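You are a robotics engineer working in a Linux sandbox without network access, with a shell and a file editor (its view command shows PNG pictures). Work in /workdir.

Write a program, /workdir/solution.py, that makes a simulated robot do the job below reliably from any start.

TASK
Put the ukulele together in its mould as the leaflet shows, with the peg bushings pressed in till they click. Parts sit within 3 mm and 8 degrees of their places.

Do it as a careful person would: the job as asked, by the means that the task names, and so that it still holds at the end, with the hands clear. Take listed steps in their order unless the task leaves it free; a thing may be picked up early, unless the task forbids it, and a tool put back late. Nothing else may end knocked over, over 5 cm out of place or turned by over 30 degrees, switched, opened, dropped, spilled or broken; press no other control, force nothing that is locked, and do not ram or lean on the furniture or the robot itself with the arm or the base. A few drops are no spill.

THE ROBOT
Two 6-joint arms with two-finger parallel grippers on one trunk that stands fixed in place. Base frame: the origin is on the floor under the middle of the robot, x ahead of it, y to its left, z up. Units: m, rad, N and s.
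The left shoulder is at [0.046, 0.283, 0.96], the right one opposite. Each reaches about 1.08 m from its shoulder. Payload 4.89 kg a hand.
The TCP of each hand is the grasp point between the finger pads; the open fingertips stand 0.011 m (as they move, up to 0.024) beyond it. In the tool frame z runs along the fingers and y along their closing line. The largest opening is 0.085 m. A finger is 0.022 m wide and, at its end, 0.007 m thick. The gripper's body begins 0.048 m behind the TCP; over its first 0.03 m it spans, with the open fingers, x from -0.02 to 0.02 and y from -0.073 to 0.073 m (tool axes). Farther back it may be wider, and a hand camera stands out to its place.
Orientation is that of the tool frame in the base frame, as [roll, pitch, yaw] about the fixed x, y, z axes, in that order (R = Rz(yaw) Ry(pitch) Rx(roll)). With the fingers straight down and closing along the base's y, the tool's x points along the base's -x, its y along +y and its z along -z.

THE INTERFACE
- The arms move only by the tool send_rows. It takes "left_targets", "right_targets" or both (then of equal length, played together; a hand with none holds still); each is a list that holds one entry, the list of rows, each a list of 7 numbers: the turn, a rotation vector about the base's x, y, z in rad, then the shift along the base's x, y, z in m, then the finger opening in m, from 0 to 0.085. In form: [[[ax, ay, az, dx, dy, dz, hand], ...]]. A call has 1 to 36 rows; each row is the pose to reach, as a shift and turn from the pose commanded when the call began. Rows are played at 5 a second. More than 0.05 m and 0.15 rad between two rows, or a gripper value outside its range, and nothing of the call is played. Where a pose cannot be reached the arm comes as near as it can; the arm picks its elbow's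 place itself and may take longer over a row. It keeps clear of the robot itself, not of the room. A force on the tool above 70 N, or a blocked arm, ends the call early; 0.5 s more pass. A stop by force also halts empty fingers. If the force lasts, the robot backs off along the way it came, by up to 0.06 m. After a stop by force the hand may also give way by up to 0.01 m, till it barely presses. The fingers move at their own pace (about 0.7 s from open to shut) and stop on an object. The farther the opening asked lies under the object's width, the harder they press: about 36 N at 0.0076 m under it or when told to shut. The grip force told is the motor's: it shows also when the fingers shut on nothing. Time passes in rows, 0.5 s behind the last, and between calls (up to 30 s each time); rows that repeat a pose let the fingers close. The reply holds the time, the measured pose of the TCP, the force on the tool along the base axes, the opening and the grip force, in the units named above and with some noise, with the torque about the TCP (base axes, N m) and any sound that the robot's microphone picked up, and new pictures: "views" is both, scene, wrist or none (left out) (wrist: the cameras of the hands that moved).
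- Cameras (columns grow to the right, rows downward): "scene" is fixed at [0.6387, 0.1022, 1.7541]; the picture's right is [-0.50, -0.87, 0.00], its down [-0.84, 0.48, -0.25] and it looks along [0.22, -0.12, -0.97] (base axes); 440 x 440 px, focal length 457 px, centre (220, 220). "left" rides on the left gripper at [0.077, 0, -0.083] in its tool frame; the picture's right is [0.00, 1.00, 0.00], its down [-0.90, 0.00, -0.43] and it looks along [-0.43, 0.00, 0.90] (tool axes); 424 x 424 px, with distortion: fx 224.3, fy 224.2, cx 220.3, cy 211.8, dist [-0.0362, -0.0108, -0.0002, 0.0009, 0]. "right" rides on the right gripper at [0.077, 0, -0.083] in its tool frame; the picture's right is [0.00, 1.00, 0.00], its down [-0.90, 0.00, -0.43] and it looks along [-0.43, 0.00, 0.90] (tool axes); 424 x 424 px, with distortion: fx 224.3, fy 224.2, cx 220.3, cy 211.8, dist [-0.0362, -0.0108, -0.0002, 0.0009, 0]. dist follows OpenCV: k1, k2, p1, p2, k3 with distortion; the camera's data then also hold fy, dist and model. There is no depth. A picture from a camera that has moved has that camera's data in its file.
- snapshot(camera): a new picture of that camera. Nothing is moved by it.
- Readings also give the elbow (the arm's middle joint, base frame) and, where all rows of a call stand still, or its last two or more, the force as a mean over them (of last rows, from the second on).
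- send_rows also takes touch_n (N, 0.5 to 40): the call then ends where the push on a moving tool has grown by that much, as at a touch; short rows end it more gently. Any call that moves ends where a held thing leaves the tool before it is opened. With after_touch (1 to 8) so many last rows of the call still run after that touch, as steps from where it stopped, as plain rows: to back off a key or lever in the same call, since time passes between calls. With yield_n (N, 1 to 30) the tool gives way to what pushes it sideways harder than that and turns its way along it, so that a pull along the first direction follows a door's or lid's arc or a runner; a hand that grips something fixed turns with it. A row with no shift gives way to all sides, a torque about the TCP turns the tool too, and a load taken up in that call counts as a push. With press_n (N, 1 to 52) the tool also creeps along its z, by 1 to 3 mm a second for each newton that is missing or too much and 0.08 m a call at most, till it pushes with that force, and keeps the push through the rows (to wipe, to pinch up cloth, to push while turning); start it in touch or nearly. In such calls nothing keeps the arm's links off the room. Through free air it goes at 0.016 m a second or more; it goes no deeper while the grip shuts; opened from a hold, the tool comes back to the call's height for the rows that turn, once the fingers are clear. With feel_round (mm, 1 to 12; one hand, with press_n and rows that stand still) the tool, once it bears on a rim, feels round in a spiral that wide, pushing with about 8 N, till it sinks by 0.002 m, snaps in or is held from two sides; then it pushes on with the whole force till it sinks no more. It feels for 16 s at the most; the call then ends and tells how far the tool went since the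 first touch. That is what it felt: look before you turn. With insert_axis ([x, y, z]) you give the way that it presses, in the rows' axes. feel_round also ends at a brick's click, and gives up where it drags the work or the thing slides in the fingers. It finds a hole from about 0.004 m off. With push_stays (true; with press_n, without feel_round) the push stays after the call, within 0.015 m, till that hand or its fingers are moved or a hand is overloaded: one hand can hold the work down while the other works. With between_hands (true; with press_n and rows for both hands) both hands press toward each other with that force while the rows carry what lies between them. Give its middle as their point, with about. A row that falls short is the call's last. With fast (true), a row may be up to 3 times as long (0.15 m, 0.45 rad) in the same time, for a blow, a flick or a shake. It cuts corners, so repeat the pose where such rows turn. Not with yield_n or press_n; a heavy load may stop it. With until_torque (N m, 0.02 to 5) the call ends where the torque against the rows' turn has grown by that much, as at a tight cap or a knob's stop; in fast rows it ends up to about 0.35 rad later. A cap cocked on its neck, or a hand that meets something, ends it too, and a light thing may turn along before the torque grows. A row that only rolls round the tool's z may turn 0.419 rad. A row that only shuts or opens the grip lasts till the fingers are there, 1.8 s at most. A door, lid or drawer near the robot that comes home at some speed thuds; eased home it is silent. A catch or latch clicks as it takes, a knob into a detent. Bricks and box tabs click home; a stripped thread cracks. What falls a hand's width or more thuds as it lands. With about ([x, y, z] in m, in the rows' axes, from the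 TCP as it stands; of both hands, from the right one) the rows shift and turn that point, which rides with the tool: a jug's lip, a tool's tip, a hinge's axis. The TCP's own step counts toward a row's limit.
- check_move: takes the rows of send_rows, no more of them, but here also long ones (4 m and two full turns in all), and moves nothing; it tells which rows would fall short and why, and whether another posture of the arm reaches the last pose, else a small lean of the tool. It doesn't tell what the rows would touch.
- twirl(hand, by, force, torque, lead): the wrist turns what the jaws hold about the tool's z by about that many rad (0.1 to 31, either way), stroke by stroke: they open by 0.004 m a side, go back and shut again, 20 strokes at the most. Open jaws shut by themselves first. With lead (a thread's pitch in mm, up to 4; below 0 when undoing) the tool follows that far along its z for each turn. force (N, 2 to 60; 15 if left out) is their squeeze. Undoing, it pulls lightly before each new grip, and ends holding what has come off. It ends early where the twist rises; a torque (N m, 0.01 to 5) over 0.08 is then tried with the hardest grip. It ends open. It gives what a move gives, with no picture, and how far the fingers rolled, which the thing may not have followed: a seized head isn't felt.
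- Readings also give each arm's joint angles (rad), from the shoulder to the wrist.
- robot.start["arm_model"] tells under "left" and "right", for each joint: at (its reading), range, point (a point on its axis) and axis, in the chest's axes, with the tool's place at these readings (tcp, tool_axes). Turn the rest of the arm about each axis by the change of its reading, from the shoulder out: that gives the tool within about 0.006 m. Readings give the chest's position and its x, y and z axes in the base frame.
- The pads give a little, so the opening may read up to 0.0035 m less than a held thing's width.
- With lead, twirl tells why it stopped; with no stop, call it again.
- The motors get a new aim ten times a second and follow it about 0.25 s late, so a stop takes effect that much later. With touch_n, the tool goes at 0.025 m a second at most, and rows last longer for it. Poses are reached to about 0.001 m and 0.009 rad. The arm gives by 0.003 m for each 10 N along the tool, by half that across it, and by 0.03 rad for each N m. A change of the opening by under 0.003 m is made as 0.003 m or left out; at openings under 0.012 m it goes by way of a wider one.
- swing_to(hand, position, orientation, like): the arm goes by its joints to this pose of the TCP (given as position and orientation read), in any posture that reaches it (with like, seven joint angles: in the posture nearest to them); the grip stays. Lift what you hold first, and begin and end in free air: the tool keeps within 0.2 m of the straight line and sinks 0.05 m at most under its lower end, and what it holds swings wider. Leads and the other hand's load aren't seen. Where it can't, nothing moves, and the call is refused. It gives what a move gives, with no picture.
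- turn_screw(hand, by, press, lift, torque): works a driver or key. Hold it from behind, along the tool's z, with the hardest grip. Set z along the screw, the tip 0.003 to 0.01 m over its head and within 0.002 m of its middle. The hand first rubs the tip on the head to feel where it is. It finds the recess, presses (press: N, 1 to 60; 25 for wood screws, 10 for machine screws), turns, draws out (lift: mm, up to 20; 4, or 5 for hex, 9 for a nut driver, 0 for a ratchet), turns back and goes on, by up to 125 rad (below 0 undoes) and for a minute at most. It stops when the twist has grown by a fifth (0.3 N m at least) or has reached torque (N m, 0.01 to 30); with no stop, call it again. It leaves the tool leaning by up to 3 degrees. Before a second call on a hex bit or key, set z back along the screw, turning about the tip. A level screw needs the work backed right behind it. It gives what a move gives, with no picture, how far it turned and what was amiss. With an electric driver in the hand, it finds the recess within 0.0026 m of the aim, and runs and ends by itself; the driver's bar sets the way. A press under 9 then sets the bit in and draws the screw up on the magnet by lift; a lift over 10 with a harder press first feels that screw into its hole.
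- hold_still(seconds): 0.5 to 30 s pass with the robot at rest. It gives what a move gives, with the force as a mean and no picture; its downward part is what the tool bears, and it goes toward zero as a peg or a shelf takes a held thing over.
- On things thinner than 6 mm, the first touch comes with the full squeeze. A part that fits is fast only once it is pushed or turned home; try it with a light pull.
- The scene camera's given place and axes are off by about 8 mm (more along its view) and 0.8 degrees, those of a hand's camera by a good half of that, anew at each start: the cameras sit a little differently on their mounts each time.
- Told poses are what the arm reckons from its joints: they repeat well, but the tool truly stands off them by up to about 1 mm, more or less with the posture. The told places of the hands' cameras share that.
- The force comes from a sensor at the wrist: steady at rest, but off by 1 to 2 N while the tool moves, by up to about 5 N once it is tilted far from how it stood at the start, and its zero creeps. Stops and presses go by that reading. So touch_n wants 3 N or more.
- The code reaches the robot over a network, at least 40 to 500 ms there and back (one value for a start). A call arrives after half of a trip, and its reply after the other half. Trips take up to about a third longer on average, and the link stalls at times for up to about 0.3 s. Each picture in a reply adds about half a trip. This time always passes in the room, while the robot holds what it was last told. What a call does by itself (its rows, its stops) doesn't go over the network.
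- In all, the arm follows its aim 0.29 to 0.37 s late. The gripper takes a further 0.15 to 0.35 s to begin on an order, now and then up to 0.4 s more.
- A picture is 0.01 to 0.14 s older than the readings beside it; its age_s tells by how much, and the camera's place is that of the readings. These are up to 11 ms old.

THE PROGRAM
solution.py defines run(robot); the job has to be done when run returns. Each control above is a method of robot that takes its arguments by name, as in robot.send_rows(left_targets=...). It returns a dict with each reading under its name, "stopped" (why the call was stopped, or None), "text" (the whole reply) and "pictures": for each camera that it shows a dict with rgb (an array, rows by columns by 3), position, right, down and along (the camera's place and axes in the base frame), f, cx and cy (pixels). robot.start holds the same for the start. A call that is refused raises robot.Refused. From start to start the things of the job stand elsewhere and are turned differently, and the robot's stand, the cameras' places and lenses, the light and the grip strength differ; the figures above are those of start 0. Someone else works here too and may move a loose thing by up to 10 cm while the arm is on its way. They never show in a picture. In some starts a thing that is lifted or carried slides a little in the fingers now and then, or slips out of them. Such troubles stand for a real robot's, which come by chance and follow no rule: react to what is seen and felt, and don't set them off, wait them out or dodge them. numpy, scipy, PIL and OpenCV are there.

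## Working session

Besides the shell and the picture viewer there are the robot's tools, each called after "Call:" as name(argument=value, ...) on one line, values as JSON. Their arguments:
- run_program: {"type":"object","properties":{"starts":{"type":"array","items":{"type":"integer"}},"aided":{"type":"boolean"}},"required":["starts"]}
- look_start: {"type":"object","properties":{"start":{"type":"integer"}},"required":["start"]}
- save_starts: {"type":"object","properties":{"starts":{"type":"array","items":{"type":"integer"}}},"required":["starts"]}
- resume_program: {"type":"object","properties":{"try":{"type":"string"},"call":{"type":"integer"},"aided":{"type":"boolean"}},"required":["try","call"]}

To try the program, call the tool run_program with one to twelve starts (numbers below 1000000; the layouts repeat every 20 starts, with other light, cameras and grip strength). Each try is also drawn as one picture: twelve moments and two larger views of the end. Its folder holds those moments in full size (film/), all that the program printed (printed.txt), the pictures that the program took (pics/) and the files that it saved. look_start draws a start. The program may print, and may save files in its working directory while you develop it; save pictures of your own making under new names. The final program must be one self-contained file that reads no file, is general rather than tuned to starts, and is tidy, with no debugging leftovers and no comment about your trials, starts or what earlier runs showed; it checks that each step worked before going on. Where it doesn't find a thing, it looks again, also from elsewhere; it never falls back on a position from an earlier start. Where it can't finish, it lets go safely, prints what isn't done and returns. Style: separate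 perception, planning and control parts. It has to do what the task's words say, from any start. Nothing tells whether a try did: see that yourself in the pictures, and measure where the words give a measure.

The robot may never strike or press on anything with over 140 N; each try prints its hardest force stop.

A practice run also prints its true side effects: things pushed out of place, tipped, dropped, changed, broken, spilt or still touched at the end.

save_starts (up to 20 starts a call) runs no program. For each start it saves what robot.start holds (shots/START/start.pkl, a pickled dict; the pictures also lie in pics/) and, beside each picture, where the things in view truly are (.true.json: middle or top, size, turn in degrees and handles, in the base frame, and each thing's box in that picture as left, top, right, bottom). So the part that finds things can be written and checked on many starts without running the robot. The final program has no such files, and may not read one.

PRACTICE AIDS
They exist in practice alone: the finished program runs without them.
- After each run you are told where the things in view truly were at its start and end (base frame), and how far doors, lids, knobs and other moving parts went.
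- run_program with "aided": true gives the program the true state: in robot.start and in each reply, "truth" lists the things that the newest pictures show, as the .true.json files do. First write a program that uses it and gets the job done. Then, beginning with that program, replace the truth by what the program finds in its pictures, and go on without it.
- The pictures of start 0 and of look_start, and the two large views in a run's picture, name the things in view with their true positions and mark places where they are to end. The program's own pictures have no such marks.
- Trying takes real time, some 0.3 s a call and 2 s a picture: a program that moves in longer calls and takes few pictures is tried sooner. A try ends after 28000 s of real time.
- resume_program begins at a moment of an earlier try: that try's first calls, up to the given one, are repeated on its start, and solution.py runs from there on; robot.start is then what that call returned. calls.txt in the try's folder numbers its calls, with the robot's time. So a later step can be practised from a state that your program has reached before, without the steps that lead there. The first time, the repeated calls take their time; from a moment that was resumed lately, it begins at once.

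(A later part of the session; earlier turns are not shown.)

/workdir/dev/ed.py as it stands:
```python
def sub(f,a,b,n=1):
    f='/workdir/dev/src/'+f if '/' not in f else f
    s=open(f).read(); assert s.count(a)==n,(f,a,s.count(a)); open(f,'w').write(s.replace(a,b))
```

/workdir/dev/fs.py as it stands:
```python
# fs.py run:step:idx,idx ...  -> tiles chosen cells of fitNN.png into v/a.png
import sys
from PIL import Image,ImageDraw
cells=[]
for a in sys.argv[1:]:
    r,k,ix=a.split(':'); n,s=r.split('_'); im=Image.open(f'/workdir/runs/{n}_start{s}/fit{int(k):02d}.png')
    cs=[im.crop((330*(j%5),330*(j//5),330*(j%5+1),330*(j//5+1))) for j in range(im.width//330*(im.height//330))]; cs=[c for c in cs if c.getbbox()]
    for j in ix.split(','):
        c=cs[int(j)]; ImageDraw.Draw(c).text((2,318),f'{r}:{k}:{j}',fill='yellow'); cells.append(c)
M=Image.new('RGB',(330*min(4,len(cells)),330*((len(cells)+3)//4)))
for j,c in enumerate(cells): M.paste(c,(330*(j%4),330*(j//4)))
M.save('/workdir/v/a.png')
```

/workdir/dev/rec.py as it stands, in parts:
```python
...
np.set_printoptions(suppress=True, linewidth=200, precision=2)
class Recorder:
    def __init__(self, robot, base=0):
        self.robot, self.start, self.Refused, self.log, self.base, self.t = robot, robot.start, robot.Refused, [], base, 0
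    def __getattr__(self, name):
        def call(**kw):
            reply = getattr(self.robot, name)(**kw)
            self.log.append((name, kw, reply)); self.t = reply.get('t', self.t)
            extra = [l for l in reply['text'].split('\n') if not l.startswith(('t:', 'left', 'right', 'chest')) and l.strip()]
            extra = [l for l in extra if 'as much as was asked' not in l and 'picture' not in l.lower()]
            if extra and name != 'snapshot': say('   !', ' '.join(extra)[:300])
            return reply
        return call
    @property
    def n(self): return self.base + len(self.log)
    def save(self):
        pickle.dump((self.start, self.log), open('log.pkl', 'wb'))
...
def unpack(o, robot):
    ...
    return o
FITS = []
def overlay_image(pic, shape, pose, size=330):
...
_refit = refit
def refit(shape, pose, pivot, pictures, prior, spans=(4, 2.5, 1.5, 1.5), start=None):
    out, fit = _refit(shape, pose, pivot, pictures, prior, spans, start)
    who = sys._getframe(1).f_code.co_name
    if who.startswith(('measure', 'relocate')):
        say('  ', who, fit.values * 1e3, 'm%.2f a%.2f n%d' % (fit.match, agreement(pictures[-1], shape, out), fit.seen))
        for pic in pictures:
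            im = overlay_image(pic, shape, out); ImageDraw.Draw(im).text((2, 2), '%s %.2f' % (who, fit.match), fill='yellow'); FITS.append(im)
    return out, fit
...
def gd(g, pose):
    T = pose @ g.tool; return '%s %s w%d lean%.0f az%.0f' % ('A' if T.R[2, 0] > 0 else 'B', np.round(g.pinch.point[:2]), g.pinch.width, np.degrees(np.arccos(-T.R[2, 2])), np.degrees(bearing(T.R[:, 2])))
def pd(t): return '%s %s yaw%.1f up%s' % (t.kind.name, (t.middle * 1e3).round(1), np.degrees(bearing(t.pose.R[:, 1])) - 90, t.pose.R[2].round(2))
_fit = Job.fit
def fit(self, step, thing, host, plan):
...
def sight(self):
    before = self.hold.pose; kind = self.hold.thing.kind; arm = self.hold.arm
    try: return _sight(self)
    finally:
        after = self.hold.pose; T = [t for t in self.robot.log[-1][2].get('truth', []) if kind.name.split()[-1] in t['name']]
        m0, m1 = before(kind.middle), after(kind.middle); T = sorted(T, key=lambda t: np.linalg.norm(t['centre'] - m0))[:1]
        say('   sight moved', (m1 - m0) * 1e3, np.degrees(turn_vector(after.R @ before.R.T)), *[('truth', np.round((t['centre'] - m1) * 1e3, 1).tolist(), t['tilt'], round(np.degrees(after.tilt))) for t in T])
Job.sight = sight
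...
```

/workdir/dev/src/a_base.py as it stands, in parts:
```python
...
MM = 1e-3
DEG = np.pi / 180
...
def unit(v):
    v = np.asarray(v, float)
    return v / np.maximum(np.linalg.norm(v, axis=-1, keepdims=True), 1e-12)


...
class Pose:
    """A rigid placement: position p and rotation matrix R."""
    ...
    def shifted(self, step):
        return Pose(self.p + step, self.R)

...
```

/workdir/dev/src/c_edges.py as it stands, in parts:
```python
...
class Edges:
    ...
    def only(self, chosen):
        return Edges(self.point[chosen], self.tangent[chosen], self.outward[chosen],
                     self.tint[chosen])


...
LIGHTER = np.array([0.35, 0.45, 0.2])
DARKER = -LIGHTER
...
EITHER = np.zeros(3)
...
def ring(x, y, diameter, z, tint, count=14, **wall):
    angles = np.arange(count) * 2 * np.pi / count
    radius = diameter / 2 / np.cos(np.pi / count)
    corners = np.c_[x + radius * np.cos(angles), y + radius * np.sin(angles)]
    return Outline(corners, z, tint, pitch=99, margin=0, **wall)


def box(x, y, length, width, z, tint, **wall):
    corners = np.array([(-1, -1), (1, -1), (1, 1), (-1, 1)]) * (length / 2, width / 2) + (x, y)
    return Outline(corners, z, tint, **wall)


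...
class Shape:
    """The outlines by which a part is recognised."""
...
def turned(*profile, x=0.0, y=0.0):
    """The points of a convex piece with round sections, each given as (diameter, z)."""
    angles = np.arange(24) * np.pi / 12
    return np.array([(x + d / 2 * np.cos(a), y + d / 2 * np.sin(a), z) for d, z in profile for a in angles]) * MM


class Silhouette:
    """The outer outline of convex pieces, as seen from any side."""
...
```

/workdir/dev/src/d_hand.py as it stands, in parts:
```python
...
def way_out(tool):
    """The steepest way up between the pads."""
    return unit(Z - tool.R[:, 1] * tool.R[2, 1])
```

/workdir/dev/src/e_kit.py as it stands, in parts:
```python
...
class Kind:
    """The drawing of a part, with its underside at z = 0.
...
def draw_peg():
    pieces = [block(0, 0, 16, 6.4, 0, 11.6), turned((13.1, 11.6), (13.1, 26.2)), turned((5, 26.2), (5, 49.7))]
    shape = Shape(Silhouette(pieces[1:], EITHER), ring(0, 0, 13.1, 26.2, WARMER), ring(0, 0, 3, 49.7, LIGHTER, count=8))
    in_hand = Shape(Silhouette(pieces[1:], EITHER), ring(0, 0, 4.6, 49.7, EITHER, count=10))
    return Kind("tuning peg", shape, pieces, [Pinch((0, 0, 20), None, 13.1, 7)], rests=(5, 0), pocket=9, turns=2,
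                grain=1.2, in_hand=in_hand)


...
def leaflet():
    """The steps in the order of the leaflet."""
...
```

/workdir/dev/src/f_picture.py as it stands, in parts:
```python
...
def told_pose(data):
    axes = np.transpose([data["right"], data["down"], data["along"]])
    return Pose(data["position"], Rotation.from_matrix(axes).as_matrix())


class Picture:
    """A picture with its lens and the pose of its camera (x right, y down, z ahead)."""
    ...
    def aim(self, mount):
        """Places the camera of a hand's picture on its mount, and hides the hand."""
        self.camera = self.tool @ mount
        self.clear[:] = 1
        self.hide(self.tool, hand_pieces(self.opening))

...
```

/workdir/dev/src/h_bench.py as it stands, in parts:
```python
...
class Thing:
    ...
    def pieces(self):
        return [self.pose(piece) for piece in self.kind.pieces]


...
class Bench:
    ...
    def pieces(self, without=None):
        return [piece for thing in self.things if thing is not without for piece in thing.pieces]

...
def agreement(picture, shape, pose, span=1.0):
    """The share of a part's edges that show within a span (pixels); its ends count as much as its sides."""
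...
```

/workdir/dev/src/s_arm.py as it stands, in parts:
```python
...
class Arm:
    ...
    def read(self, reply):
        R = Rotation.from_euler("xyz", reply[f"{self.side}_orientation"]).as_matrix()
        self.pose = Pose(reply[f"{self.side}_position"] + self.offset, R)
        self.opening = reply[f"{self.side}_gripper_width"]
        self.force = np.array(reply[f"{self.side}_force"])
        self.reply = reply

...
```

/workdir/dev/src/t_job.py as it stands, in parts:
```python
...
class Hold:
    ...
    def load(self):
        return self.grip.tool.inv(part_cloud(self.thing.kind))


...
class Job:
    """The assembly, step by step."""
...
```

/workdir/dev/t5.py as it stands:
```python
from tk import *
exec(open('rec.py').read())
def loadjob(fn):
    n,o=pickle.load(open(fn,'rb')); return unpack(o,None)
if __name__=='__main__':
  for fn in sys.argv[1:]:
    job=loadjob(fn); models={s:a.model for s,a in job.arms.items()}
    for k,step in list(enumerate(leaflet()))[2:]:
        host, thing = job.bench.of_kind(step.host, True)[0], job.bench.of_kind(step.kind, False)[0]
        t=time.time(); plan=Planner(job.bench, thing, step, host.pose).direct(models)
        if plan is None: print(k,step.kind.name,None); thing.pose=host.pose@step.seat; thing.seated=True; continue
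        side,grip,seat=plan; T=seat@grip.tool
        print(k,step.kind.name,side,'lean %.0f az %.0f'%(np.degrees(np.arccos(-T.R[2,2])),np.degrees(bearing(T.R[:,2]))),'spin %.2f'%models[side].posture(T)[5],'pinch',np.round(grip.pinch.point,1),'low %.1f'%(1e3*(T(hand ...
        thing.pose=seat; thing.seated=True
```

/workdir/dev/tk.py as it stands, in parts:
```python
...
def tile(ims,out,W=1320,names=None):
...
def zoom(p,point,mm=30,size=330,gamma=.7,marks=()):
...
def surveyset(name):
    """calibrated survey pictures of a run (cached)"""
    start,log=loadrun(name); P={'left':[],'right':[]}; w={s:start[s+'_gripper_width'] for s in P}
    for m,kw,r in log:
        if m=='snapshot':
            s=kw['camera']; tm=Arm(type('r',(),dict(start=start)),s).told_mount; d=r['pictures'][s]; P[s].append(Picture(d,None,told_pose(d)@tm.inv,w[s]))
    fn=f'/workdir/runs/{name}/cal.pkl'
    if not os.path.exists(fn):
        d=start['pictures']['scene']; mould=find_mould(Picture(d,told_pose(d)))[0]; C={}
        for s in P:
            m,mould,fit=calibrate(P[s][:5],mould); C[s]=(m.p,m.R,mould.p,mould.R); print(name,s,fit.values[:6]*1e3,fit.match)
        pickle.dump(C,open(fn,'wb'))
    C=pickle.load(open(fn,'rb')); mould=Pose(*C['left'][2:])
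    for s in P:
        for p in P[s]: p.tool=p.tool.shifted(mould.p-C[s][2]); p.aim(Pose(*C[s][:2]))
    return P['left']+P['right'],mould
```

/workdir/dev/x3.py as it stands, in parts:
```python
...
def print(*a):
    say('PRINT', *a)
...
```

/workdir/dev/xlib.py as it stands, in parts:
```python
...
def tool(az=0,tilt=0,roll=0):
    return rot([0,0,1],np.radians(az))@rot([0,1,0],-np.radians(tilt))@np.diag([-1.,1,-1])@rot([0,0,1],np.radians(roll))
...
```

```bash
cd /workdir/dev; cd ../runs; for d in 039_*; do echo "== $d"; grep -E 'STEP|SLIP|PRINT|CRASH' $d/trace.txt | awk '/^STEP/{s=$2; next} {print s":", $0}' | sed -E 's/ +/ /g; s/PRINT //; s/: [a-z ]+: the /: /' | grep -v 'slipped out' | cut -c1-100 | uniq -c | sed -E 's/^ +//'; done
```

```text
== 039_start120
1 0: SLIP short brace after 6.5 s [ -5.5 -185. 118.1] call 59
1 1: long brace has moved
1 4: tuning peg does not go in
1 6: TROUBLE 6 no tuning peg is to be found
1 11: bushing did not click
1 11: TROUBLE 11 no peg bushing is to be found
== 039_start121
1 0: SLIP short brace after 2.8 s [-19.3 2. 229.8] call 196
1 1: SLIP long brace after 113.1 s [337.64 156.55 -47.67] call 260
1 1: long brace is not in its place
1 1: fingers missed the long brace
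1 1: TROUBLE 1 the long brace could not be put in
2 4: tuning peg does not go in
1 6: TROUBLE 6 no tuning peg is to be found
1 7: SLIP neck after 22.5 s [ 75.1 -37.6 70. ] call 558
1 7: TROUBLE 7 no neck is to be found
== 039_start127
1 12: SLIP fretboard after 3.6 s [178.6 228.6 94.1] call 394
1 12: TROUBLE 12 no fretboard is to be found
1 17: bridge pin is not in its place
1 17: SLIP bridge pin after 3.5 s [ 24.6 -16.1 96.6] call 557
1 17: bridge pin is not in its place
1 17: TROUBLE 17 the bridge pin could not be put in
1 18: TROUBLE 18 no bridge pin is to be found
== 039_start129
1 1: long brace has moved
== 039_start131
1 1: long brace is not in its place
2 1: fingers missed the long brace
1 1: TROUBLE 1 the long brace could not be put in
1 2: SLIP soundboard after 4.1 s [ 154.1 -247.3 102. ] call 236
1 2: TROUBLE 2 no soundboard is to be found
== 039_start132
1 0: short brace is not in its place
2 0: short brace cannot be brought to its seat
1 0: TROUBLE 0 the short brace could not be put in
1 1: long brace has moved
1 1: TROUBLE 1 no long brace is to be found
3 2: soundboard does not go in
1 2: TROUBLE 2 the soundboard could not be put in
== 039_start133
1 0: fingers missed the short brace
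1 0: TROUBLE 0 the short brace could not be put in
1 5: tuning peg does not go in
2 5: fingers met something at the tuning peg
1 5: TROUBLE 5 the tuning peg could not be put in
3 6: fingers met something at the tuning peg
1 6: TROUBLE 6 the tuning peg could not be put in
== 039_start134
1 9: SLIP peg bushing after 3.8 s [109.7 327.6 96.6] call 361
1 11: TROUBLE 11 no peg bushing is to be found
1 12: SLIP fretboard after 3.5 s [182.4 239.5 95.7] call 444
1 12: SLIP fretboard after 24.9 s [164.2 176.6 2. ] call 458
1 12: fretboard: there is no way to take the fretboard
1 12: TROUBLE 12 the fretboard could not be put in
== 039_start136
1 2: soundboard is not in its place
1 2: TROUBLE 2 no soundboard is to be found
== 039_start137
1 2: SLIP soundboard after 2.7 s [ 9.5 -8.8 104.6] call 176
1 7: SLIP neck after 2.5 s [ 5.4 -2.2 85.1] call 285
1 9: peg bushing: stopped in row 1 (left hand): the held thing left the tool; the commanded pose is no
1 9: SLIP peg bushing after 14.8 s [122.2 414.1 52.8] call 368
2 9: peg bushing does not go in
1 9: TROUBLE 9 the peg bushing could not be put in
1 10: peg bushing: stopped in row 3 (left hand): the held thing left the tool; the commanded pose is n
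1 10: SLIP peg bushing after 16.2 s [161.7 451.2 51.7] call 497
2 10: peg bushing does not go in
1 10: TROUBLE 10 the peg bushing could not be put in
== 039_start138
1 1: long brace is not in its place
2 1: fingers missed the long brace
1 1: TROUBLE 1 the long brace could not be put in
1 2: soundboard is not in its place
1 2: TROUBLE 2 no soundboard is to be found
== 039_start139
1 0: TROUBLE 0 the short brace could not be put in
1 6: tuning peg does not go in
1 6: TROUBLE 6 no tuning peg is to be found
```

```bash
cd /workdir/runs; for d in 039_*; do echo "== $d"; awk '/^STEP/{s=$2} s>=3&&s<=6' $d/trace.txt | grep -E 'sight|lower' | sed -E 's/ +/ /g; s/sight moved//; s/..truth.,//' | awk '/lower/{print p, $0; next} {p=$0}' | cut -c1-140 | head -5; done
```

```text
== 039_start120
  [ 0.31 0.54 -0.24] [5.83 6.09 0.01]  [0.4, -1.0, -0.2], 0, 9)  lower False [-0.44 -0.49 12.53]
  [0.18 0.21 0.19] [-0.3 -0.39 -0.01]  [0.6, -0.6, -0.2], 4, 0)  lower True [-0.11 -1.66 1.18]
  [ 0.7 0.62 -0.32] [3.58 6.21 0.09]  [-0.9, -0.7, 0.0], 1, 7)  lower False [-0.17 -0.66 11.67]
  [-1.31 1.12 0.08] [ 0.48 0.84 -0. ]  [0.8, -1.3, -0.2], 7, 1)  lower False [ 0.49 -0.53 12.16]
  [0.06 0.88 0.16] [ 0.13 -0.04 -0. ]  [0.9, -0.6, 0.4], 8, 1)  lower False [ 0.44 -2.28 8.55]
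== 039_start121
  [-0.74 -0.95 -0.14] [ 0.39 0.13 -0.08]  [0.7, 0.2, 0.4], 0, 1)  lower True [ 0.1 0. -0.81]
  [-1.34 0.35 -3.43] [ 3.65 5.76 -0.06]  [1.9, -1.3, 4.2], 0, 7)  lower False [-0.04 -0.68 7.53]
  [-5.95 2.26 -3.14] [-0.87 -2.16 0.05]  [7.2, -4.2, 7.9], 2, 2)  lower False [ 2.15 -3.37 4.01]
  [-1.03 0.11 0.28] [-0.82 -1.3 0. ]  [8.9, -3.8, 7.1], 2, 1)  lower False [0.69 3.44 4.52]
  [-0.59 -0.26 0.13] [-0.09 0.08 -0.06]  [0.7, -0.6, -0.3], 0, 0)  lower False [ 0.54 0.15 10.28]
== 039_start127
  [-0.71 1.04 0.09] [3.91 4.1 0.03]  [-0.3, -1.4, -2.7], 0, 6)  lower False [ 0.74 0.55 10.96]
  [ 1.2 -0.56 0.12] [0.52 0.74 0.04]  [-0.7, -0.4, -1.9], 3, 1)  lower True [-0.47 -0.76 -1.13]
  [1.63 0.28 0.51] [4.19 7.5 0.02]  [-2.7, 0.4, -2.5], 0, 9)  lower True [-0.79 -1. -0.02]
  [ 0.84 -0.45 0.58] [ 0.35 0.21 -0.01]  [-1.0, 1.0, -2.9], 1, 1)  lower True [ 0.13 0.05 -0.35]
  [ 0.65 0.58 -2.48] [ 3.2 5.88 -0.02]  [-0.8, 0.3, 0.2], 0, 7)  lower True [-0.44 -1.07 -2.92]
== 039_start129
  [-1.16 0.2 0.31] [3.9 3.84 0.02]  [1.1, 0.4, -0.8], 0, 6)  lower False [ 0.8 -2.15 11. ]
  [ 0.35 -0.55 -0.03] [0.66 0.57 0.01]  [1.1, 0.0, -0.2], 4, 1)  lower True [-0.44 -0.36 -0.63]
  [-1.23 0.18 -3.44] [ 3.13 11.87 0.11]  [0.7, 0.8, 3.0], 0, 12)  lower False [ 0.44 -0.8 8.47]
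  [ 0.13 -0.46 0.26] [0.15 0.48 0.01]  [0.3, 0.8, 3.4], 10, 1)  lower True [-0.46 -0.46 -3.91]
  [ 0.87 -1.21 0.05] [0.3 0.56 0.02]  [-0.7, 1.8, -0.0], 0, 1)  lower True [ 0. 0.48 -0.21]
== 039_start131
== 039_start132
== 039_start133
  [-0.21 -1.45 0.27] [ 0.39 0.44 -0.02]  [-0.6, 1.7, -0.4], 0, 1)  lower True [-0.16 -0.01 0.07]
  [-0.96 -0.61 -0.4 ] [ 5.13 8.63 -0.04]  [1.3, 0.5, 0.3], 0, 10)  lower False [ 0.32 -0.19 11.24]
  [ 0.24 -0.95 -0.11] [-0.21 -0.37 -0.01]  [0.4, 0.0, 0.3], 7, 0)  lower True [-2.28 -2.68 0.75]
  [-0.9 2.55 -0.17] [ 6.36 1.73 -0.1 ]  [1.0, -2.4, 0.0], 0, 7)  lower False [ 0.69 -1.1 10.24]
  [ 0.49 -1.01 -0.04] [ 0.77 0.48 -0.08]  [0.0, -1.8, 0.2], 6, 1)  lower False [-3.2 -0.39 8.84]
== 039_start134
  [-0.81 0.77 0.31] [3.51 3.39 0.02]  [1.9, -1.3, -1.1], 0, 5)  lower True [-0.43 -1.24 -0.36]
  [-1.62 1.27 -2.95] [0.93 4.12 0.01]  [2.6, -1.0, 3.3], 0, 4)  lower False [ 1.04 -0.87 7.43]
  [ 1.82 -0.51 -0.21] [ 1.02 3.6 -0.03]  [-0.2, 0.2, 3.7], 4, 4)  lower True [ 0.62 -1. -3.56]
  [ 0.23 0.2 -0.03] [ 0.37 1.12 -0.01]  [1.1, -1.0, -0.5], 0, 1)  lower True [-0.2 0.26 -0.4 ]
  [ 0.69 -0.69 -0.01] [ 3.84 6.88 -0.09]  [-0.5, 0.4, -0.3], 0, 8)  lower True [ 0.01 -0.22 -0.07]
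== 039_start136
== 039_start137
  [-1.72 0.27 -0.05] [ 0.97 1.16 -0.08]  [2.0, -0.4, -1.0], 0, 1)  lower False [ 0.91 -0.13 11.18]
  [-0.95 -0.46 -0.38] [ 0.97 0.9 -0.09]  [2.3, -0.7, 0.0], 3, 1)  lower True [-0.83 -0.14 -0.52]
  [ 0.62 -1.68 -3.16] [2.47 4.31 0.02]  [-0.6, 1.1, 2.5], 0, 5)  lower True [-0.42 1.01 -0.67]
  [-0.59 -1.45 0.02] [-0.32 0.19 -0.04]  [0.6, 0.4, -0.6], 0, 0)  lower True [ 0.41 0.41 -0.13]
  [ 0.73 -0.82 0.12] [3.84 6.67 0.03]  [-0.2, 0.3, -0.2], 0, 8)  lower True [-0.58 -0.19 -0.07]
== 039_start138
== 039_start139
  [ 2.03 -2.56 -2.83] [-0.94 -1.87 -0.05]  [-2.4, 3.3, 1.8], 1, 2)  lower False [ 0.38 -0.25 7.92]
  [-3.87 1.27 -0.25] [ 1.35 2.62 -0.07]  [1.7, 0.8, 2.6], 2, 3)  lower True [-1.47 -1.06 -4.06]
  [ 1. -2.23 -2.98] [ 3.46 5.85 -0.01]  [-1.3, 2.8, 1.5], 0, 7)  lower True [-0.52 0.57 -2.84]
  [-0.66 -1.02 -0.01] [-0.13 0.08 -0.07]  [0.6, 2.2, -1.4], 0, 0)  lower True [0.23 0.44 0. ]
  [-1.76 -0.78 0.01] [2.55 4.15 0.05]  [1.9, 1.3, -1.4], 0, 5)  lower False [ 0.28 -0.96 11.15]
```

```bash
cd /workdir/dev; cat > cs.py <<'E'
from t5 import *
STEPS=leaflet()
def thaw(o,log):
    if isinstance(o,tuple) and o and isinstance(o[0],str):
        if o[0]=='#pic':
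            r=log[o[1]][2]; d=list(r['pictures'].values())[0]; p=Picture(d,unpack(o[2],None),unpack(o[3],None),o[4]); p.clear=np.unpackbits(o[5])[:424*424].reshape(424,424).copy(); p.truth=r.get('truth',[]); p.call=o[1]; return p
        if o[0]=='#step': return [s for s in STEPS if s.kind.name==o[1] and np.allclose(s.place,o[2],atol=1.5)][0]
    if isinstance(o,list): return [thaw(v,log) for v in o]
    return unpack(o,None)
def cases(pattern,name,steps,first=False):
    for d in sorted(glob.glob(f'/workdir/runs/{pattern}')):
        C=[c for c in pickle.load(open(d+'/cases.pkl','rb')) if c[0]==name and c[1] in steps]
        if first: C=[c for i,c in enumerate(C) if i==0 or C[i-1][1]!=c[1]]
        if C:
            log=pickle.load(open(d+'/log.pkl','rb'))[1]
            for c in C: yield d.split('start')[-1]+':%d'%c[1],thaw(c[2],log),unpack(c[3],None)
E
cat > c8.py <<'E'
from cs import *
ims=[];names=[]
for n,(pic,kind,exp,pt),r in cases('039_*','measure_held',(3,),True):
    ims.append(zoom(pic,exp(np.array([0,0,.036])),12,260,marks=[(kind.in_hand,exp)])); names.append(n)
tile(ims,'a',names=names)
E
python c8.py
```

```text
(no output)
```

View /workdir/v/a.png

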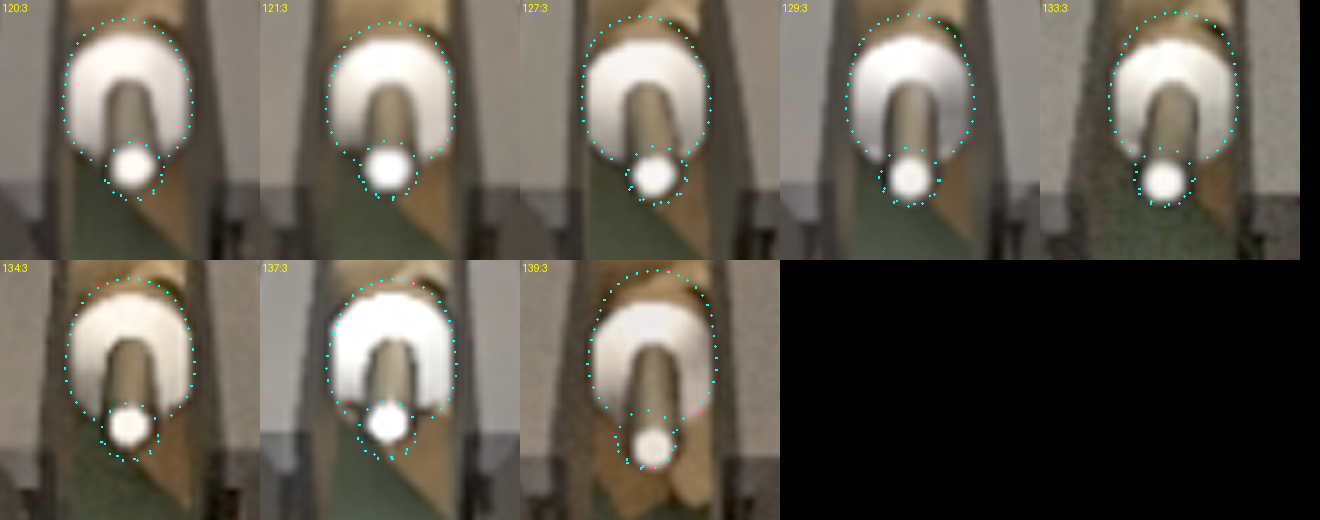

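```bash
cd /workdir/dev; python - <<'E'
from ed import sub
sub('c_edges.py','''def box(x, y, length''','''def arc_toward_eye(outline, least):
    """The part of a ring whose normals make at least this cosine with the way to the eye."""
    def arc(eye):
        edges = outline(eye)
        return edges.only(edges.outward @ unit(eye * (1, 1, 0)) > least)
    return arc


def box(x, y, length''')
sub('e_kit.py','''    in_hand = Shape(Silhouette(pieces[1:], EITHER), ring(0, 0, 4.6, 49.7, EITHER, count=10))
''','''    in_hand = Shape(arc_toward_eye(ring(0, 0, 13.1, 26.2, LIGHTER, count=32), 0.0),
                    arc_toward_eye(ring(0, 0, 5, 26.2, DARKER, count=12), 0.0), ring(0, 0, 3.6, 49.7, LIGHTER, count=10))
''')
E
cat > c8.py <<'E'
from cs import *
ims=[];names=[];D=[]
for n,(pic,kind,exp,pt),r in cases('039_*','measure_held',(3,4,5,6),True):
    across, up = pic.tool.R[:, 1], way_out(pic.tool); pivot = Pose(exp(pt), np.c_[np.cross(across, up), across, up])
    pose,fit=_refit(kind.in_hand,exp,pivot,[pic],np.array([1.5*MM,.5*MM,.4*MM,.5*DEG,.8*DEG,.5*DEG]),(4,3,2,1.5,1.5))
    D.append(np.r_[fit.values*1e3,agreement(pic,kind.in_hand,pose),fit.seen]); 
    if len(ims)<10 and len(D)%3==0: ims.append(zoom(pic,exp(np.array([0,0,.036])),12,260,marks=[(kind.in_hand,pose)])); names.append(n+' %.2f'%D[-1][6])
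D=np.array(D); print(len(D),D.mean(0),D.std(0),np.sort(D[:,6]),np.abs(D).max(0),sep='\n')
tile(ims,'a',names=names)
E
python c8.py
```

```text
Traceback (most recent call last):
  File "/workdir/dev/c8.py", line 5, in <module>
    pose,fit=_refit(kind.in_hand,exp,pivot,[pic],np.array([1.5*MM,.5*MM,.4*MM,.5*DEG,.8*DEG,.5*DEG]),(4,3,2,1.5,1.5))
             ^^^^^^
NameError: name '_refit' is not defined. Did you mean: 'refit'?
```

View /workdir/v/a.png

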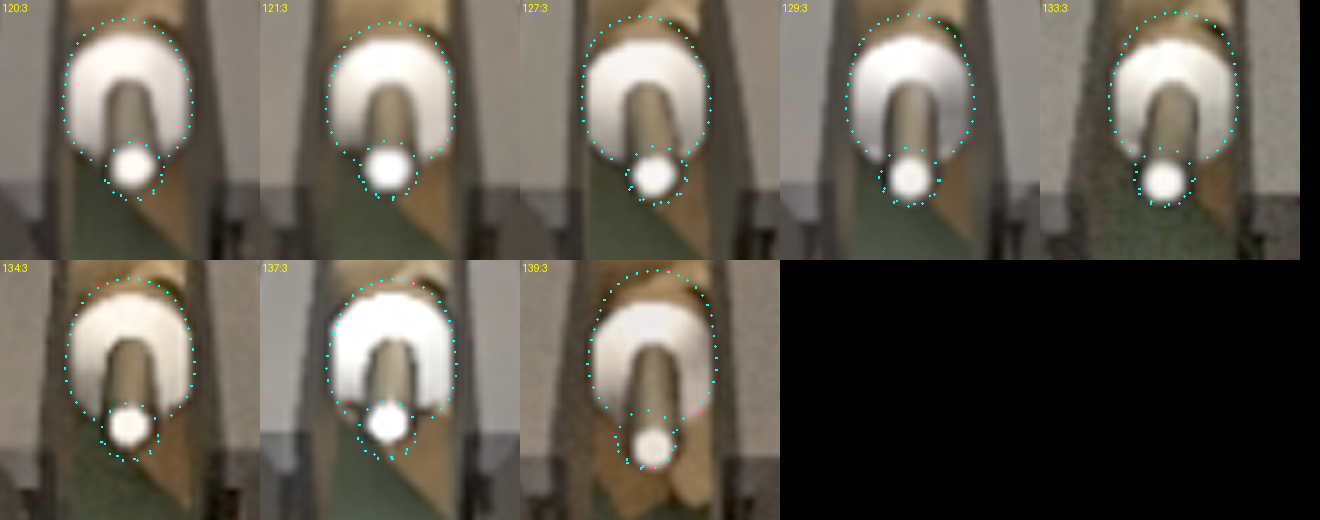

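```bash
cd /workdir/dev; cat > cs.py <<'E'
exec(open('/workdir/dev/tk.py').read())
_r=open('/workdir/dev/rec.py').read()
exec(_r[_r.index('class Recorder'):_r.index('FITS = []')]); exec(_r[_r.index('def gd('):_r.index('_fit = Job.fit')])
def loadjob(fn):
    n,o=pickle.load(open(fn,'rb')); return unpack(o,None)
STEPS=leaflet()
def thaw(o,log):
    if isinstance(o,tuple) and o and isinstance(o[0],str):
        if o[0]=='#pic':
            r=log[o[1]][2]; d=list(r['pictures'].values())[0]; p=Picture(d,unpack(o[2],None),unpack(o[3],None),o[4]); p.clear=np.unpackbits(o[5])[:424*424].reshape(424,424).copy(); p.truth=r.get('truth',[]); p.call=o[1]; return p
        if o[0]=='#step': return [s for s in STEPS if s.kind.name==o[1] and np.allclose(s.place,o[2],atol=1.5)][0]
    if isinstance(o,list): return [thaw(v,log) for v in o]
    return unpack(o,None)
def cases(pattern,name,steps,first=False):
    for d in sorted(glob.glob(f'/workdir/runs/{pattern}')):
        C=[c for c in pickle.load(open(d+'/cases.pkl','rb')) if c[0]==name and c[1] in steps]
        if first: C=[c for i,c in enumerate(C) if i==0 or C[i-1][1]!=c[1]]
        if C:
            log=pickle.load(open(d+'/log.pkl','rb'))[1]
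            for c in C: yield d.split('start')[-1]+':%d'%c[1],thaw(c[2],log),unpack(c[3],None)
def logpic(job,log,k):
    """snapshot k of a log as a calibrated picture"""
    m,kw,r=log[k]; s=kw['camera']; a=job.arms[s]; d=r['pictures'][s]
    w=[x[2][s+'_gripper_width'] for x in log[:k] if x[0]!='snapshot'][-1]
    p=Picture(d,None,told_pose(d).shifted(a.offset)@a.told_mount.inv,w); p.aim(a.mount); p.truth=r.get('truth',[]); p.call=k; return p
E
sed -i 's/_refit/refit/' c8.py; rm -f trace.txt; python c8.py
```

```text
29
[-0.31 -0.03 -0.01 -0.11 -1.43 -0.    0.71 22.41]
[0.63 0.1  0.03 1.34 4.22 0.01 0.22 0.49]
[0.23 0.28 0.31 0.33 0.35 0.46 0.58 0.62 0.69 0.76 0.76 0.76 0.76 0.79 0.81 0.83 0.83 0.83 0.83 0.86 0.86 0.87 0.87 0.9  0.9  0.9  0.91 0.91 0.93]
[ 2.13  0.4   0.09  2.96  8.94  0.01  0.93 23.  ]
```

View /workdir/v/a.png

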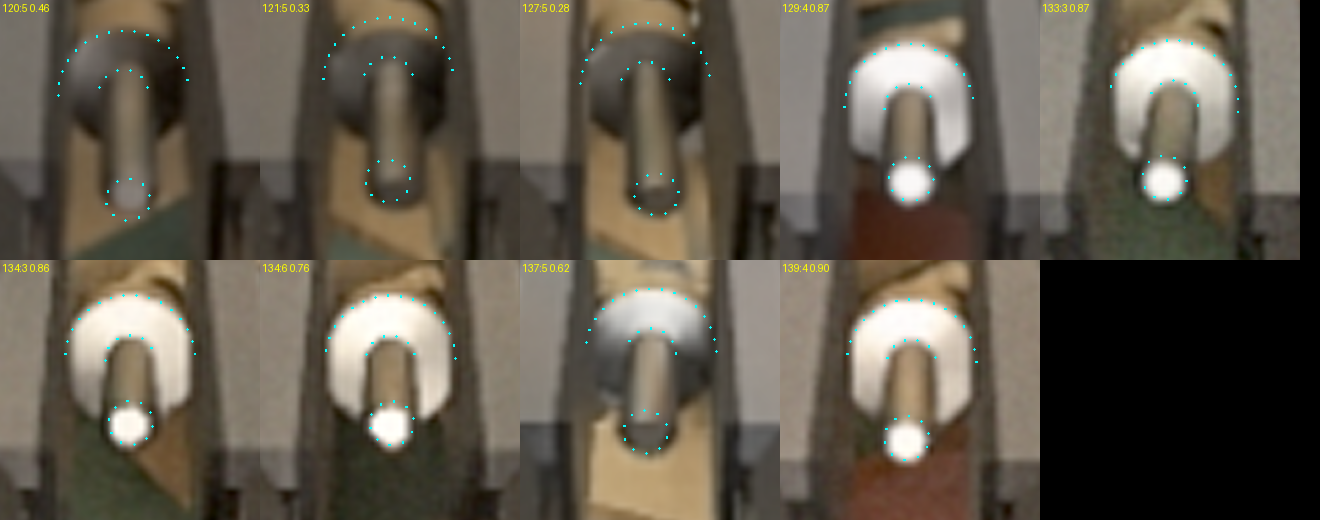

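```bash
cd /workdir/dev; cat > c8.py <<'E'
from cs import *
C=list(cases('039_*','measure_held',(3,4,5,6),True))
col=lambda d,l: arc_toward_eye(ring(0,0,d,26.2,EITHER,count=32),l)
post=lambda d,top: Silhouette([turned((d,26.2),(d,top-.6),(3.6,top))],EITHER,.9)
V={'old':Shape(ring(0,0,13.1,26.2,EITHER,count=24),ring(0,0,3.6,49.7,LIGHTER,count=10)),
'a':Shape(col(13.1,-.75),ring(0,0,3.6,49.7,EITHER,count=10)),
'b':Shape(col(13.1,-.75),post(5,49.7)),
'c':Shape(col(13.1,-.75),post(4.6,49.7)),
'd':Shape(col(12.6,-.75),post(4.6,49.7)),
'e':Shape(col(12.6,-.75),post(4.6,49.7),ring(0,0,3.6,49.7,EITHER,count=10)),
'f':Shape(col(12.6,-.75),post(4.6,49),ring(0,0,3.6,49,EITHER,count=10)),
'g':Shape(col(12.6,-.75),post(4.8,49),ring(0,0,3.4,49,EITHER,count=10)),
}
for k,S in V.items():
  D=[]
  for n,(pic,kind,exp,pt),r in C:
    across, up = pic.tool.R[:, 1], way_out(pic.tool); pivot = Pose(exp(pt), np.c_[np.cross(across, up), across, up])
    pose,fit=refit(S,exp,pivot,[pic],np.array([1.5*MM,.5*MM,.4*MM,.5*DEG,.8*DEG,.5*DEG]),(4,3,2,1.5,1.5))
    D.append(np.r_[fit.values[[0,1,3,4]]*1e3,agreement(pic,S,pose),fit.seen])
  D=np.array(D); print(k,D.mean(0),D.std(0)[:4],np.sort(D[:,4])[:5],np.abs(D).max(0)[:4])
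E
python c8.py
```

```text
old [-0.14 -0.02 -0.   -1.8   0.67 20.21] [0.45 0.11 1.22 3.6 ] [0.39 0.43 0.47 0.54 0.54] [1.01 0.32 2.65 8.77]
a [-0.17 -0.02 -0.24 -0.59  0.79 16.83] [0.46 0.14 1.8  4.72] [0.62 0.62 0.62 0.64 0.65] [ 1.09  0.37  4.23 10.34]
b [ -0.12  -0.02  -0.25 -11.21   0.86  38.93] [0.47 0.13 2.27 6.36] [0.69 0.7  0.76 0.79 0.79] [ 1.1   0.42  5.08 19.6 ]
c [-0.19  0.03 -1.5  -7.55  0.86 38.07] [0.44 0.23 1.91 4.79] [0.58 0.69 0.69 0.71 0.71] [ 1.17  0.7   4.66 13.68]
d [-0.38 -0.01 -1.17 -5.16  0.87 38.48] [0.45 0.19 1.94 3.6 ] [0.69 0.7  0.72 0.76 0.77] [ 1.3   0.57  4.74 11.12]
e [-0.39 -0.01 -1.26 -4.32  0.81 48.45] [0.46 0.19 2.17 4.34] [0.67 0.67 0.68 0.72 0.72] [ 1.35  0.4   5.25 13.61]
f [-0.4  -0.02 -0.51  1.57  0.81 48.28] [0.45 0.21 2.14 4.29] [0.67 0.69 0.7  0.74 0.77] [ 1.31  0.57  4.31 12.35]
g [-0.37 -0.03 -0.47 -1.62  0.79 48.62] [0.46 0.14 1.94 4.16] [0.66 0.7  0.71 0.75 0.75] [1.28 0.5  4.57 7.62]
```

```bash
cd /workdir/dev; python - <<'E'
from ed import sub
s=open('src/e_kit.py').read(); a=s.index('    in_hand = Shape(arc_toward'); b=s.index('    return Kind("tuning peg"')
s=s[:a]+'''    in_hand = Shape(arc_toward_eye(ring(0, 0, 13, 26.2, EITHER, count=32), -0.75),
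                    Silhouette([turned((4.9, 26.2), (4.9, 48.2), (3.6, 48.8))], EITHER, 0.9))
'''+s[b:]; open('src/e_kit.py','w').write(s)
E
cat > c9.py <<'E'
from cs import *
last=None;N=0
for n,(pic,kind,exp,pt),r in cases('039_*','measure_held',range(20)):
    new=last is None or last[0]!=n or pic.call-last[1]>16 or kind in BRACES; last=(n,pic.call)
    m=exp(kind.middle); T=[t for t in pic.truth if kind.name.split()[-1] in t['name'].split()[-1]]; T=sorted(T,key=lambda t:np.linalg.norm(t['centre']-m))
    if not T or not new: continue
    t=T[0]; d=(t['centre']-m)*1e3; N+=1
    if np.linalg.norm(d)>25: continue
    across, up = pic.tool.R[:, 1], way_out(pic.tool); loc=d@np.c_[np.cross(across, up), across, up]; dt=t['tilt']-np.degrees(exp.tilt)
    if np.abs(loc[:2]).max()>2 or abs(loc[2])>4 or abs(dt)>3.5: print(n,pic.call,kind.name,'slide',loc.round(1),'tilt',t['tilt'],'exp %.0f'%np.degrees(exp.tilt),'| fit err',None if r is None else ((t['centre']-r(kind.middle))*1e3).round(1),r and round(np.degrees(r.tilt)))
print(N)
E
python c9.py
```

```text
120:1 197 long brace slide [-1.3 -0.  -0.8] tilt 132 exp 48 | fit err [-2.7  0.1  2.3] 48
120:1 207 long brace slide [-0.5  0.9 -0.9] tilt 179 exp 0 | fit err [-0.4 -0.8 -0.6] 1
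120:17 636 bridge pin slide [0.7 2.3 0.1] tilt 3 exp 0 | fit err [-0.6 -1.4  0.1] 2
121:0 212 short brace slide [-0.4  0.6  0.6] tilt 132 exp 48 | fit err [0.8 0.9 2. ] 48
121:0 221 short brace slide [-0.8  0.1  1.3] tilt 180 exp 0 | fit err [0.  0.1 1.4] 1
127:1 157 long brace slide [-0.4  1.4 -0.1] tilt 132 exp 48 | fit err [-2.7  0.2  0.4] 48
127:1 167 long brace slide [ 1.1 -0.5 -1.1] tilt 180 exp 0 | fit err [-1.5  0.5 -0.8] 1
127:15 472 saddle slide [ 0.8 -0.2 -2.4] tilt 4 exp 0 | fit err [ 0.  -0.1 -2.4] 0
129:17 465 bridge pin slide [-2.3 -0.  -1.1] tilt 1 exp 0 | fit err [ 1.   1.3 -1.1] 1
131:1 153 long brace slide [-0.2  0.1  0.3] tilt 132 exp 48 | fit err [-2.2  1.   2.2] 48
131:1 163 long brace slide [-1.6  0.8 -0.2] tilt 180 exp 0 | fit err [-0.3 -0.9  0.1] 1
132:0 100 short brace slide [-19.3   0.    0.8] tilt 0 exp 0 | fit err [19.3 -0.1  0.6] 1
132:0 107 short brace slide [-19.1  -0.    1. ] tilt 0 exp 0 | fit err [14.5 -0.1  1. ] 17
132:0 127 short brace slide [-18.6   0.    1. ] tilt 0 exp 0 | fit err [18.6 -0.2  1. ] 0
132:0 134 short brace slide [-18.9   0.6   0.8] tilt 1 exp 0 | fit err [28.1 -0.4  6.5] 11
134:0 126 short brace slide [-0.8 -0.4 -4.6] tilt 132 exp 48 | fit err [0.  0.4 0.4] 48
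134:0 136 short brace slide [-1.3  0.4 -1.5] tilt 180 exp 0 | fit err [ 1.1 -0.3 -1.2] 0
134:1 181 long brace slide [-2.7  0.3  1.4] tilt 0 exp 0 | fit err [ 0.4 -0.2  1.5] 0
134:5 269 tuning peg slide [-2.   0.4 -0.7] tilt 0 exp 0 | fit err [ 1.1 -1.  -0.5] 1
134:8 319 peg bushing slide [-1.7  0.  -0. ] tilt 5 exp 0 | fit err [ 1.1 -0.6 -0. ] 0
134:10 407 peg bushing slide [-2.2 -0.1 -0. ] tilt 3 exp 0 | fit err [ 1.4 -0.8  0. ] 0
139:1 361 long brace slide [0.9 0.1 0.3] tilt 132 exp 48 | fit err [-1.5  1.1  1.7] 48
139:1 371 long brace slide [ 0.8 -0.7 -0.3] tilt 180 exp 0 | fit err [ 0.6  0.7 -0.3] 0
138
```

```bash
cd /workdir/runs; for d in 039_* 038*; do echo -n "${d: -3} "; awk '/^STEP/{s=$2} s<=1' $d/trace.txt | grep -A5 -E '^ +settle' | grep -E 'feel 3.0 asked -5|measure_seated' | sed -E 's/ +/ /g; s/feel 3.0 asked -5.. went//; s/False//; s/True/T/; s/ w .*//; s/\[ /[/g' | awk '{printf "%s%s", $0, (NR%2?" ":" || ")} END{print ""}' | cut -c1-250; done; cd ..; python dev/fs.py 039_131:1:-1,-3 039_138:1:-1,-3 >/dev/null; grep -n -B12 -A6 'not in its place' runs/039_start138/trace.txt | head -24 | sed -E 's/ +/ /g' | cut -c1-170
```

```text
120   [-0.2 -0.2 -5.2]  F [1.3 -1.1 -0.1]   [-0.1 -0.2 -3.9] T F [0.6 -0.8 -1.4] ||  measure_seated [0.43 0.21 -0.98 -0.31 0.09 -1.69] m0.99 a1.00 n155   [0. 0. -4.7]  F [1.8 -1.3 -0.1] ||   [0.1 0. -3.7] T F [1.6 0.4 -1. ]  measure_seated [-0.18 0.13 -0
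121   [0.4 0.1 -4.5]  F [1.5 0. 1.2]   [-0.1 -0.1 0. ] T F [2.3 1.2 1.7] ||  measure_seated [-0.16 0.6 -0.39 0.12 -0.02 1.93] m0.94 a1.00 n155   [0.1 -0.4 -5.5]  F [1.3 2. 0. ] ||   [-0.6 0. -3.8] T F [1.4 0.8 1.8]  measure_seated [-0.37 -0. 0.3 0.44 0.0
127   [-0.2 0. -5.6]  F [-0.7 -0.9 -1.8]   [0. -0.4 -4.6]  F [-0.8 -0.3 -1.1] ||  measure_seated [0.39 -0.11 -0.76 0.11 0.13 2.16] m0.98 a0.99 n155   [0.2 -0.1 -5.7]  F [-0.9 -0.7 -0.3] ||   [0.4 0.4 -4.7]  F [2.5 0.4 1.9]  measure_seated [-0.03 -0.61 -0
129   [0. 0.1 -5.1]  F [-1.4 -2.1 1. ]   [-0.8 -0.4 -5.1]  F [-0.4 -2.4 0.9] ||  measure_seated [-0.28 0.16 -0.64 0.28 0.04 0.87] m0.97 a0.99 n155   [0.1 0. -5.2]  F [0.2 1.1 -1.8] ||   [0.2 -0.1 -3.1] T F [1.6 0.5 -2.1]  measure_seated [0.18 -0.66 -0.05
131   [0.4 0. -5.4]  F [-0.9 -2.6 1.3]   [-0.1 -0.2 -4.4]  F [1.1 -2.6 4.6] ||  measure_seated [0.88 0.52 0.25 0.99 0.12 -8.48] m0.97 a0.71 n155   [0.1 -0.1 -4.4]  F [-4.7 1.8 1.6] ||   [-0.2 0.2 -4.1] T F [-2. 1.2 -0.1]  measure_seated [-0.04 0.57 0.02 
132   [0. 0.1 -5.1]  F [-2.5 -0.5 0.9]   [-0.2 -0.1 0. ] T F [-1.9 0.7 2.2] ||  measure_seated [1.98 -1.31 0.07 -0.32 0.15 -0.15] m0.47 a0.46 n155   [0.3 0.4 -0.3] T F [-2.9 -0.2 1.8] ||   [0.1 -0.1 -1.2] T F [-2.8 0. 2.3] 
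133   [0.1 -0.2 -4.9]  F [1.3 -2.1 3.6]   [0.1 -0.2 -4.3]  F [2.7 -1.8 6.1] ||  measure_seated [0.13 0.36 0.1 -0.86 0.01 1.72] m0.98 a1.00 n178 
134   [0. 0.1 -4.2]  F [0.9 -0.1 0.8]   [0. 0.1 -5.5]  F [1.2 0. 1.1] ||  measure_seated [0.27 0.16 -0.72 -0.11 0.05 0.16] m0.99 a1.00 n155   [-0.2 0.3 -5.1]  F [0.5 0.1 0.1] ||   [0.4 0.3 -5.1]  F [1.7 0. 0.2]  measure_seated [-0.06 -0.59 -0.36 -0.73 0.
136   [-0.3 0.1 -5. ]  F [-0.7 1. 1.5]   [-0.1 0.1 -2.6] T F [0.1 1.4 0.3] ||  measure_seated [-0.07 -0.02 0.41 0.12 0.04 -10.7 ] m0.90 a0.79 n155   [0. 0.1 -5.1]  F [-0.4 -0.1 0.4] ||   [0. -0.2 -4.7]  F [0.4 0.1 -1.9]  measure_seated [-0.29 -0.64 0.36 
137   [0.2 -0.2 -4.7]  F [-0.3 0.7 -0.4]   [0. -0.1 -4.7]  F [-1.1 -0.2 -0.6] ||  measure_seated [0.49 0.28 -0.69 0.6 -0.05 0.11] m1.00 a1.00 n155   [0. 0.2 -5. ]  F [0.8 0.9 1.1] ||   [-0.1 -0.3 -5.1]  F [0.8 0.4 1.3]  measure_seated [-0.21 -0.16 -0.22 
138   [-0.1 0.1 -5.7]  F [0. -0.4 -0.3]   [-0.2 0. -4.9]  F [-0.6 -0.5 -0.7] ||  measure_seated [0.13 0.16 -0.75 0.18 0.02 -4.94] m0.99 a1.00 n155   [0. 0.1 -4.9]  F [-0.8 2.2 -0.3] ||   [-0.3 0.2 -4.2]  F [0. 1.8 2.5]  measure_seated [1.38 0.5 0.32 0.79
139   [0. 0.1 -5. ]  F [-1. -0.1 -0.5]   [-0.5 -0.1 -5.7]  F [-1.1 0. -0.2] ||  measure_seated [-0.42 -0.44 0.08 -0.59 -0. -1.95] m0.98 a0.99 n185 
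123   [0. 0. -5.]  F [-0.1 -2.2 0.5]   [-0.7 -0.1 -5.6]  F [-0.1 -2.7 0.7] ||  measure_seated [0.5 0.12 -0.52 0.71 0.11 -1.04] m0.99 a1.00 n154   [-0.1 0.1 -5.8]  F [-0.9 0.6 0.7] ||   [0. 0.6 -3.4]  F [-5.2 0.5 1.7]  measure_seated [-0.02 -0.74 0.03 -0.
38- sight moved [0.04 0.7 0.54] [-0.77 0.16 0.01] ('truth', [0.3, -0.6, -0.4], 0, 1)
39- fingers 0.0 6.7 F [-0.7 1.3 -0.1]
40- fingers 20.0 20.0 F [ 0.1 0.7 -1.5]
41- measure_held [-1.26 -0.01 -0.11 -0.41 -1.08 0.91] m1.00 a1.00 n159
42- sight moved [ 1.22 -1.13 0.06] [-0.06 0.24 0.01] ('truth', [0.3, -0.1, -0.9], 1, 0)
43- measure_host [ 0.33 -0.07 0.01 0.04 0.93 -0.14] m0.98 a0.99 n131
44- settle 1 [ 0.02 -0.08 -0.15 0.03 -0.11 -0.03]
45- feel 3.0 asked -5.1 went [ 0. 0.1 -4.9] False F [-0.8 2.2 -0.3] w 0.0067
46- feel 3.0 asked -5.0 went [-0.3 0.2 -4.2] False F [0. 1.8 2.5] w 0.0073
47- fingers 13.3 12.7 F [-0.3 1.4 -0.4]
48- measure_host [ 0.13 -0.36 -0.05 -0.42 0.68 -1.09] m0.98 a0.99 n190
49- measure_seated [ 1.38 0.5 0.32 0.79 -0.04 -12.59] m0.98 a0.60 n185
50:PRINT long brace: the long brace is not in its place
51- fingers 18.7 18.700000000000003 F [ 0. 0.7 -0.4]
52- look_for [ 959.32 -182.98 798.68] ['long brace [ 947.1 -253.5 755.6] yaw-90.9 up[-1. 0. -0.]']
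53- TRUTH long brace [([960.0, -185.0, 804.0], -91.0, 5)]
54- relocate [-0.65 -0.79 -0.13 -0.73 0.19 9.74] m0.71 a0.87 n153
55- shove long brace [ 946.3 -252.8 755.5] yaw-90.4 up[-1. 0. -0.] lean48 az-30 [-104.8 -5.68 1.31] call 110
56- feel 3.0 asked -12.0 went [ -0.1 -0.3 -12. ] False F [ 0.8 -0.5 -1.4] w 0.0
--
78- relocate [-0.2 0.08 -0.37 -0.05 -0.87 0.18] m1.00 a1.00 n370
79- feel 4 asked -11.4 went [ 0.1 0.2 -11.6] False F [-0.7 -0.7 -0.5] w 0.08
80- fingers 0.0 67.5 F [-0.5 -0.3 -0.4]
81- measure_held [-0.87 0.09 0.09 3.46 -0.01 -2.19] m0.92 a0.94 n79
```

```bash
cd /workdir/dev; cat > c10.py <<'E'
from cs import *
ims=[];names=[]
for n,(pic,step,seat),r in cases('039_*','measure_seated',(0,1),True):
    if r is None or np.linalg.norm(r(step.kind.corners)-seat(step.kind.corners),axis=1).max()>2.5e-3:
        for y in (-1,1):
            ims.append(zoom(pic,seat(np.array([0,y*step.kind.radius,.0117])),14,220,marks=[(step.kind.shape,seat)])); names.append(n+' y%d'%y)
        print(n,[(t['centre'],t['tilt'],t['yaw']) for t in pic.truth if step.kind.name==t['name']],seat(step.kind.middle)*1e3)
tile(ims,'a',names=names)
E
python c10.py
```

```text
121:1 [([0.961, -0.183, 0.804], 4, -90.0)] [ 959.68 -182.94  797.62]
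131:1 [([0.96, -0.184, 0.804], 173, 89.0)] [ 959.97 -183.1   798.06]
132:0 [([0.96, -0.049, 0.806], 59, 90.0)] [959.62 -47.26 797.81]
138:1 [([0.96, -0.185, 0.804], 5, -91.0)] [ 959.03 -182.78  798.61]
```

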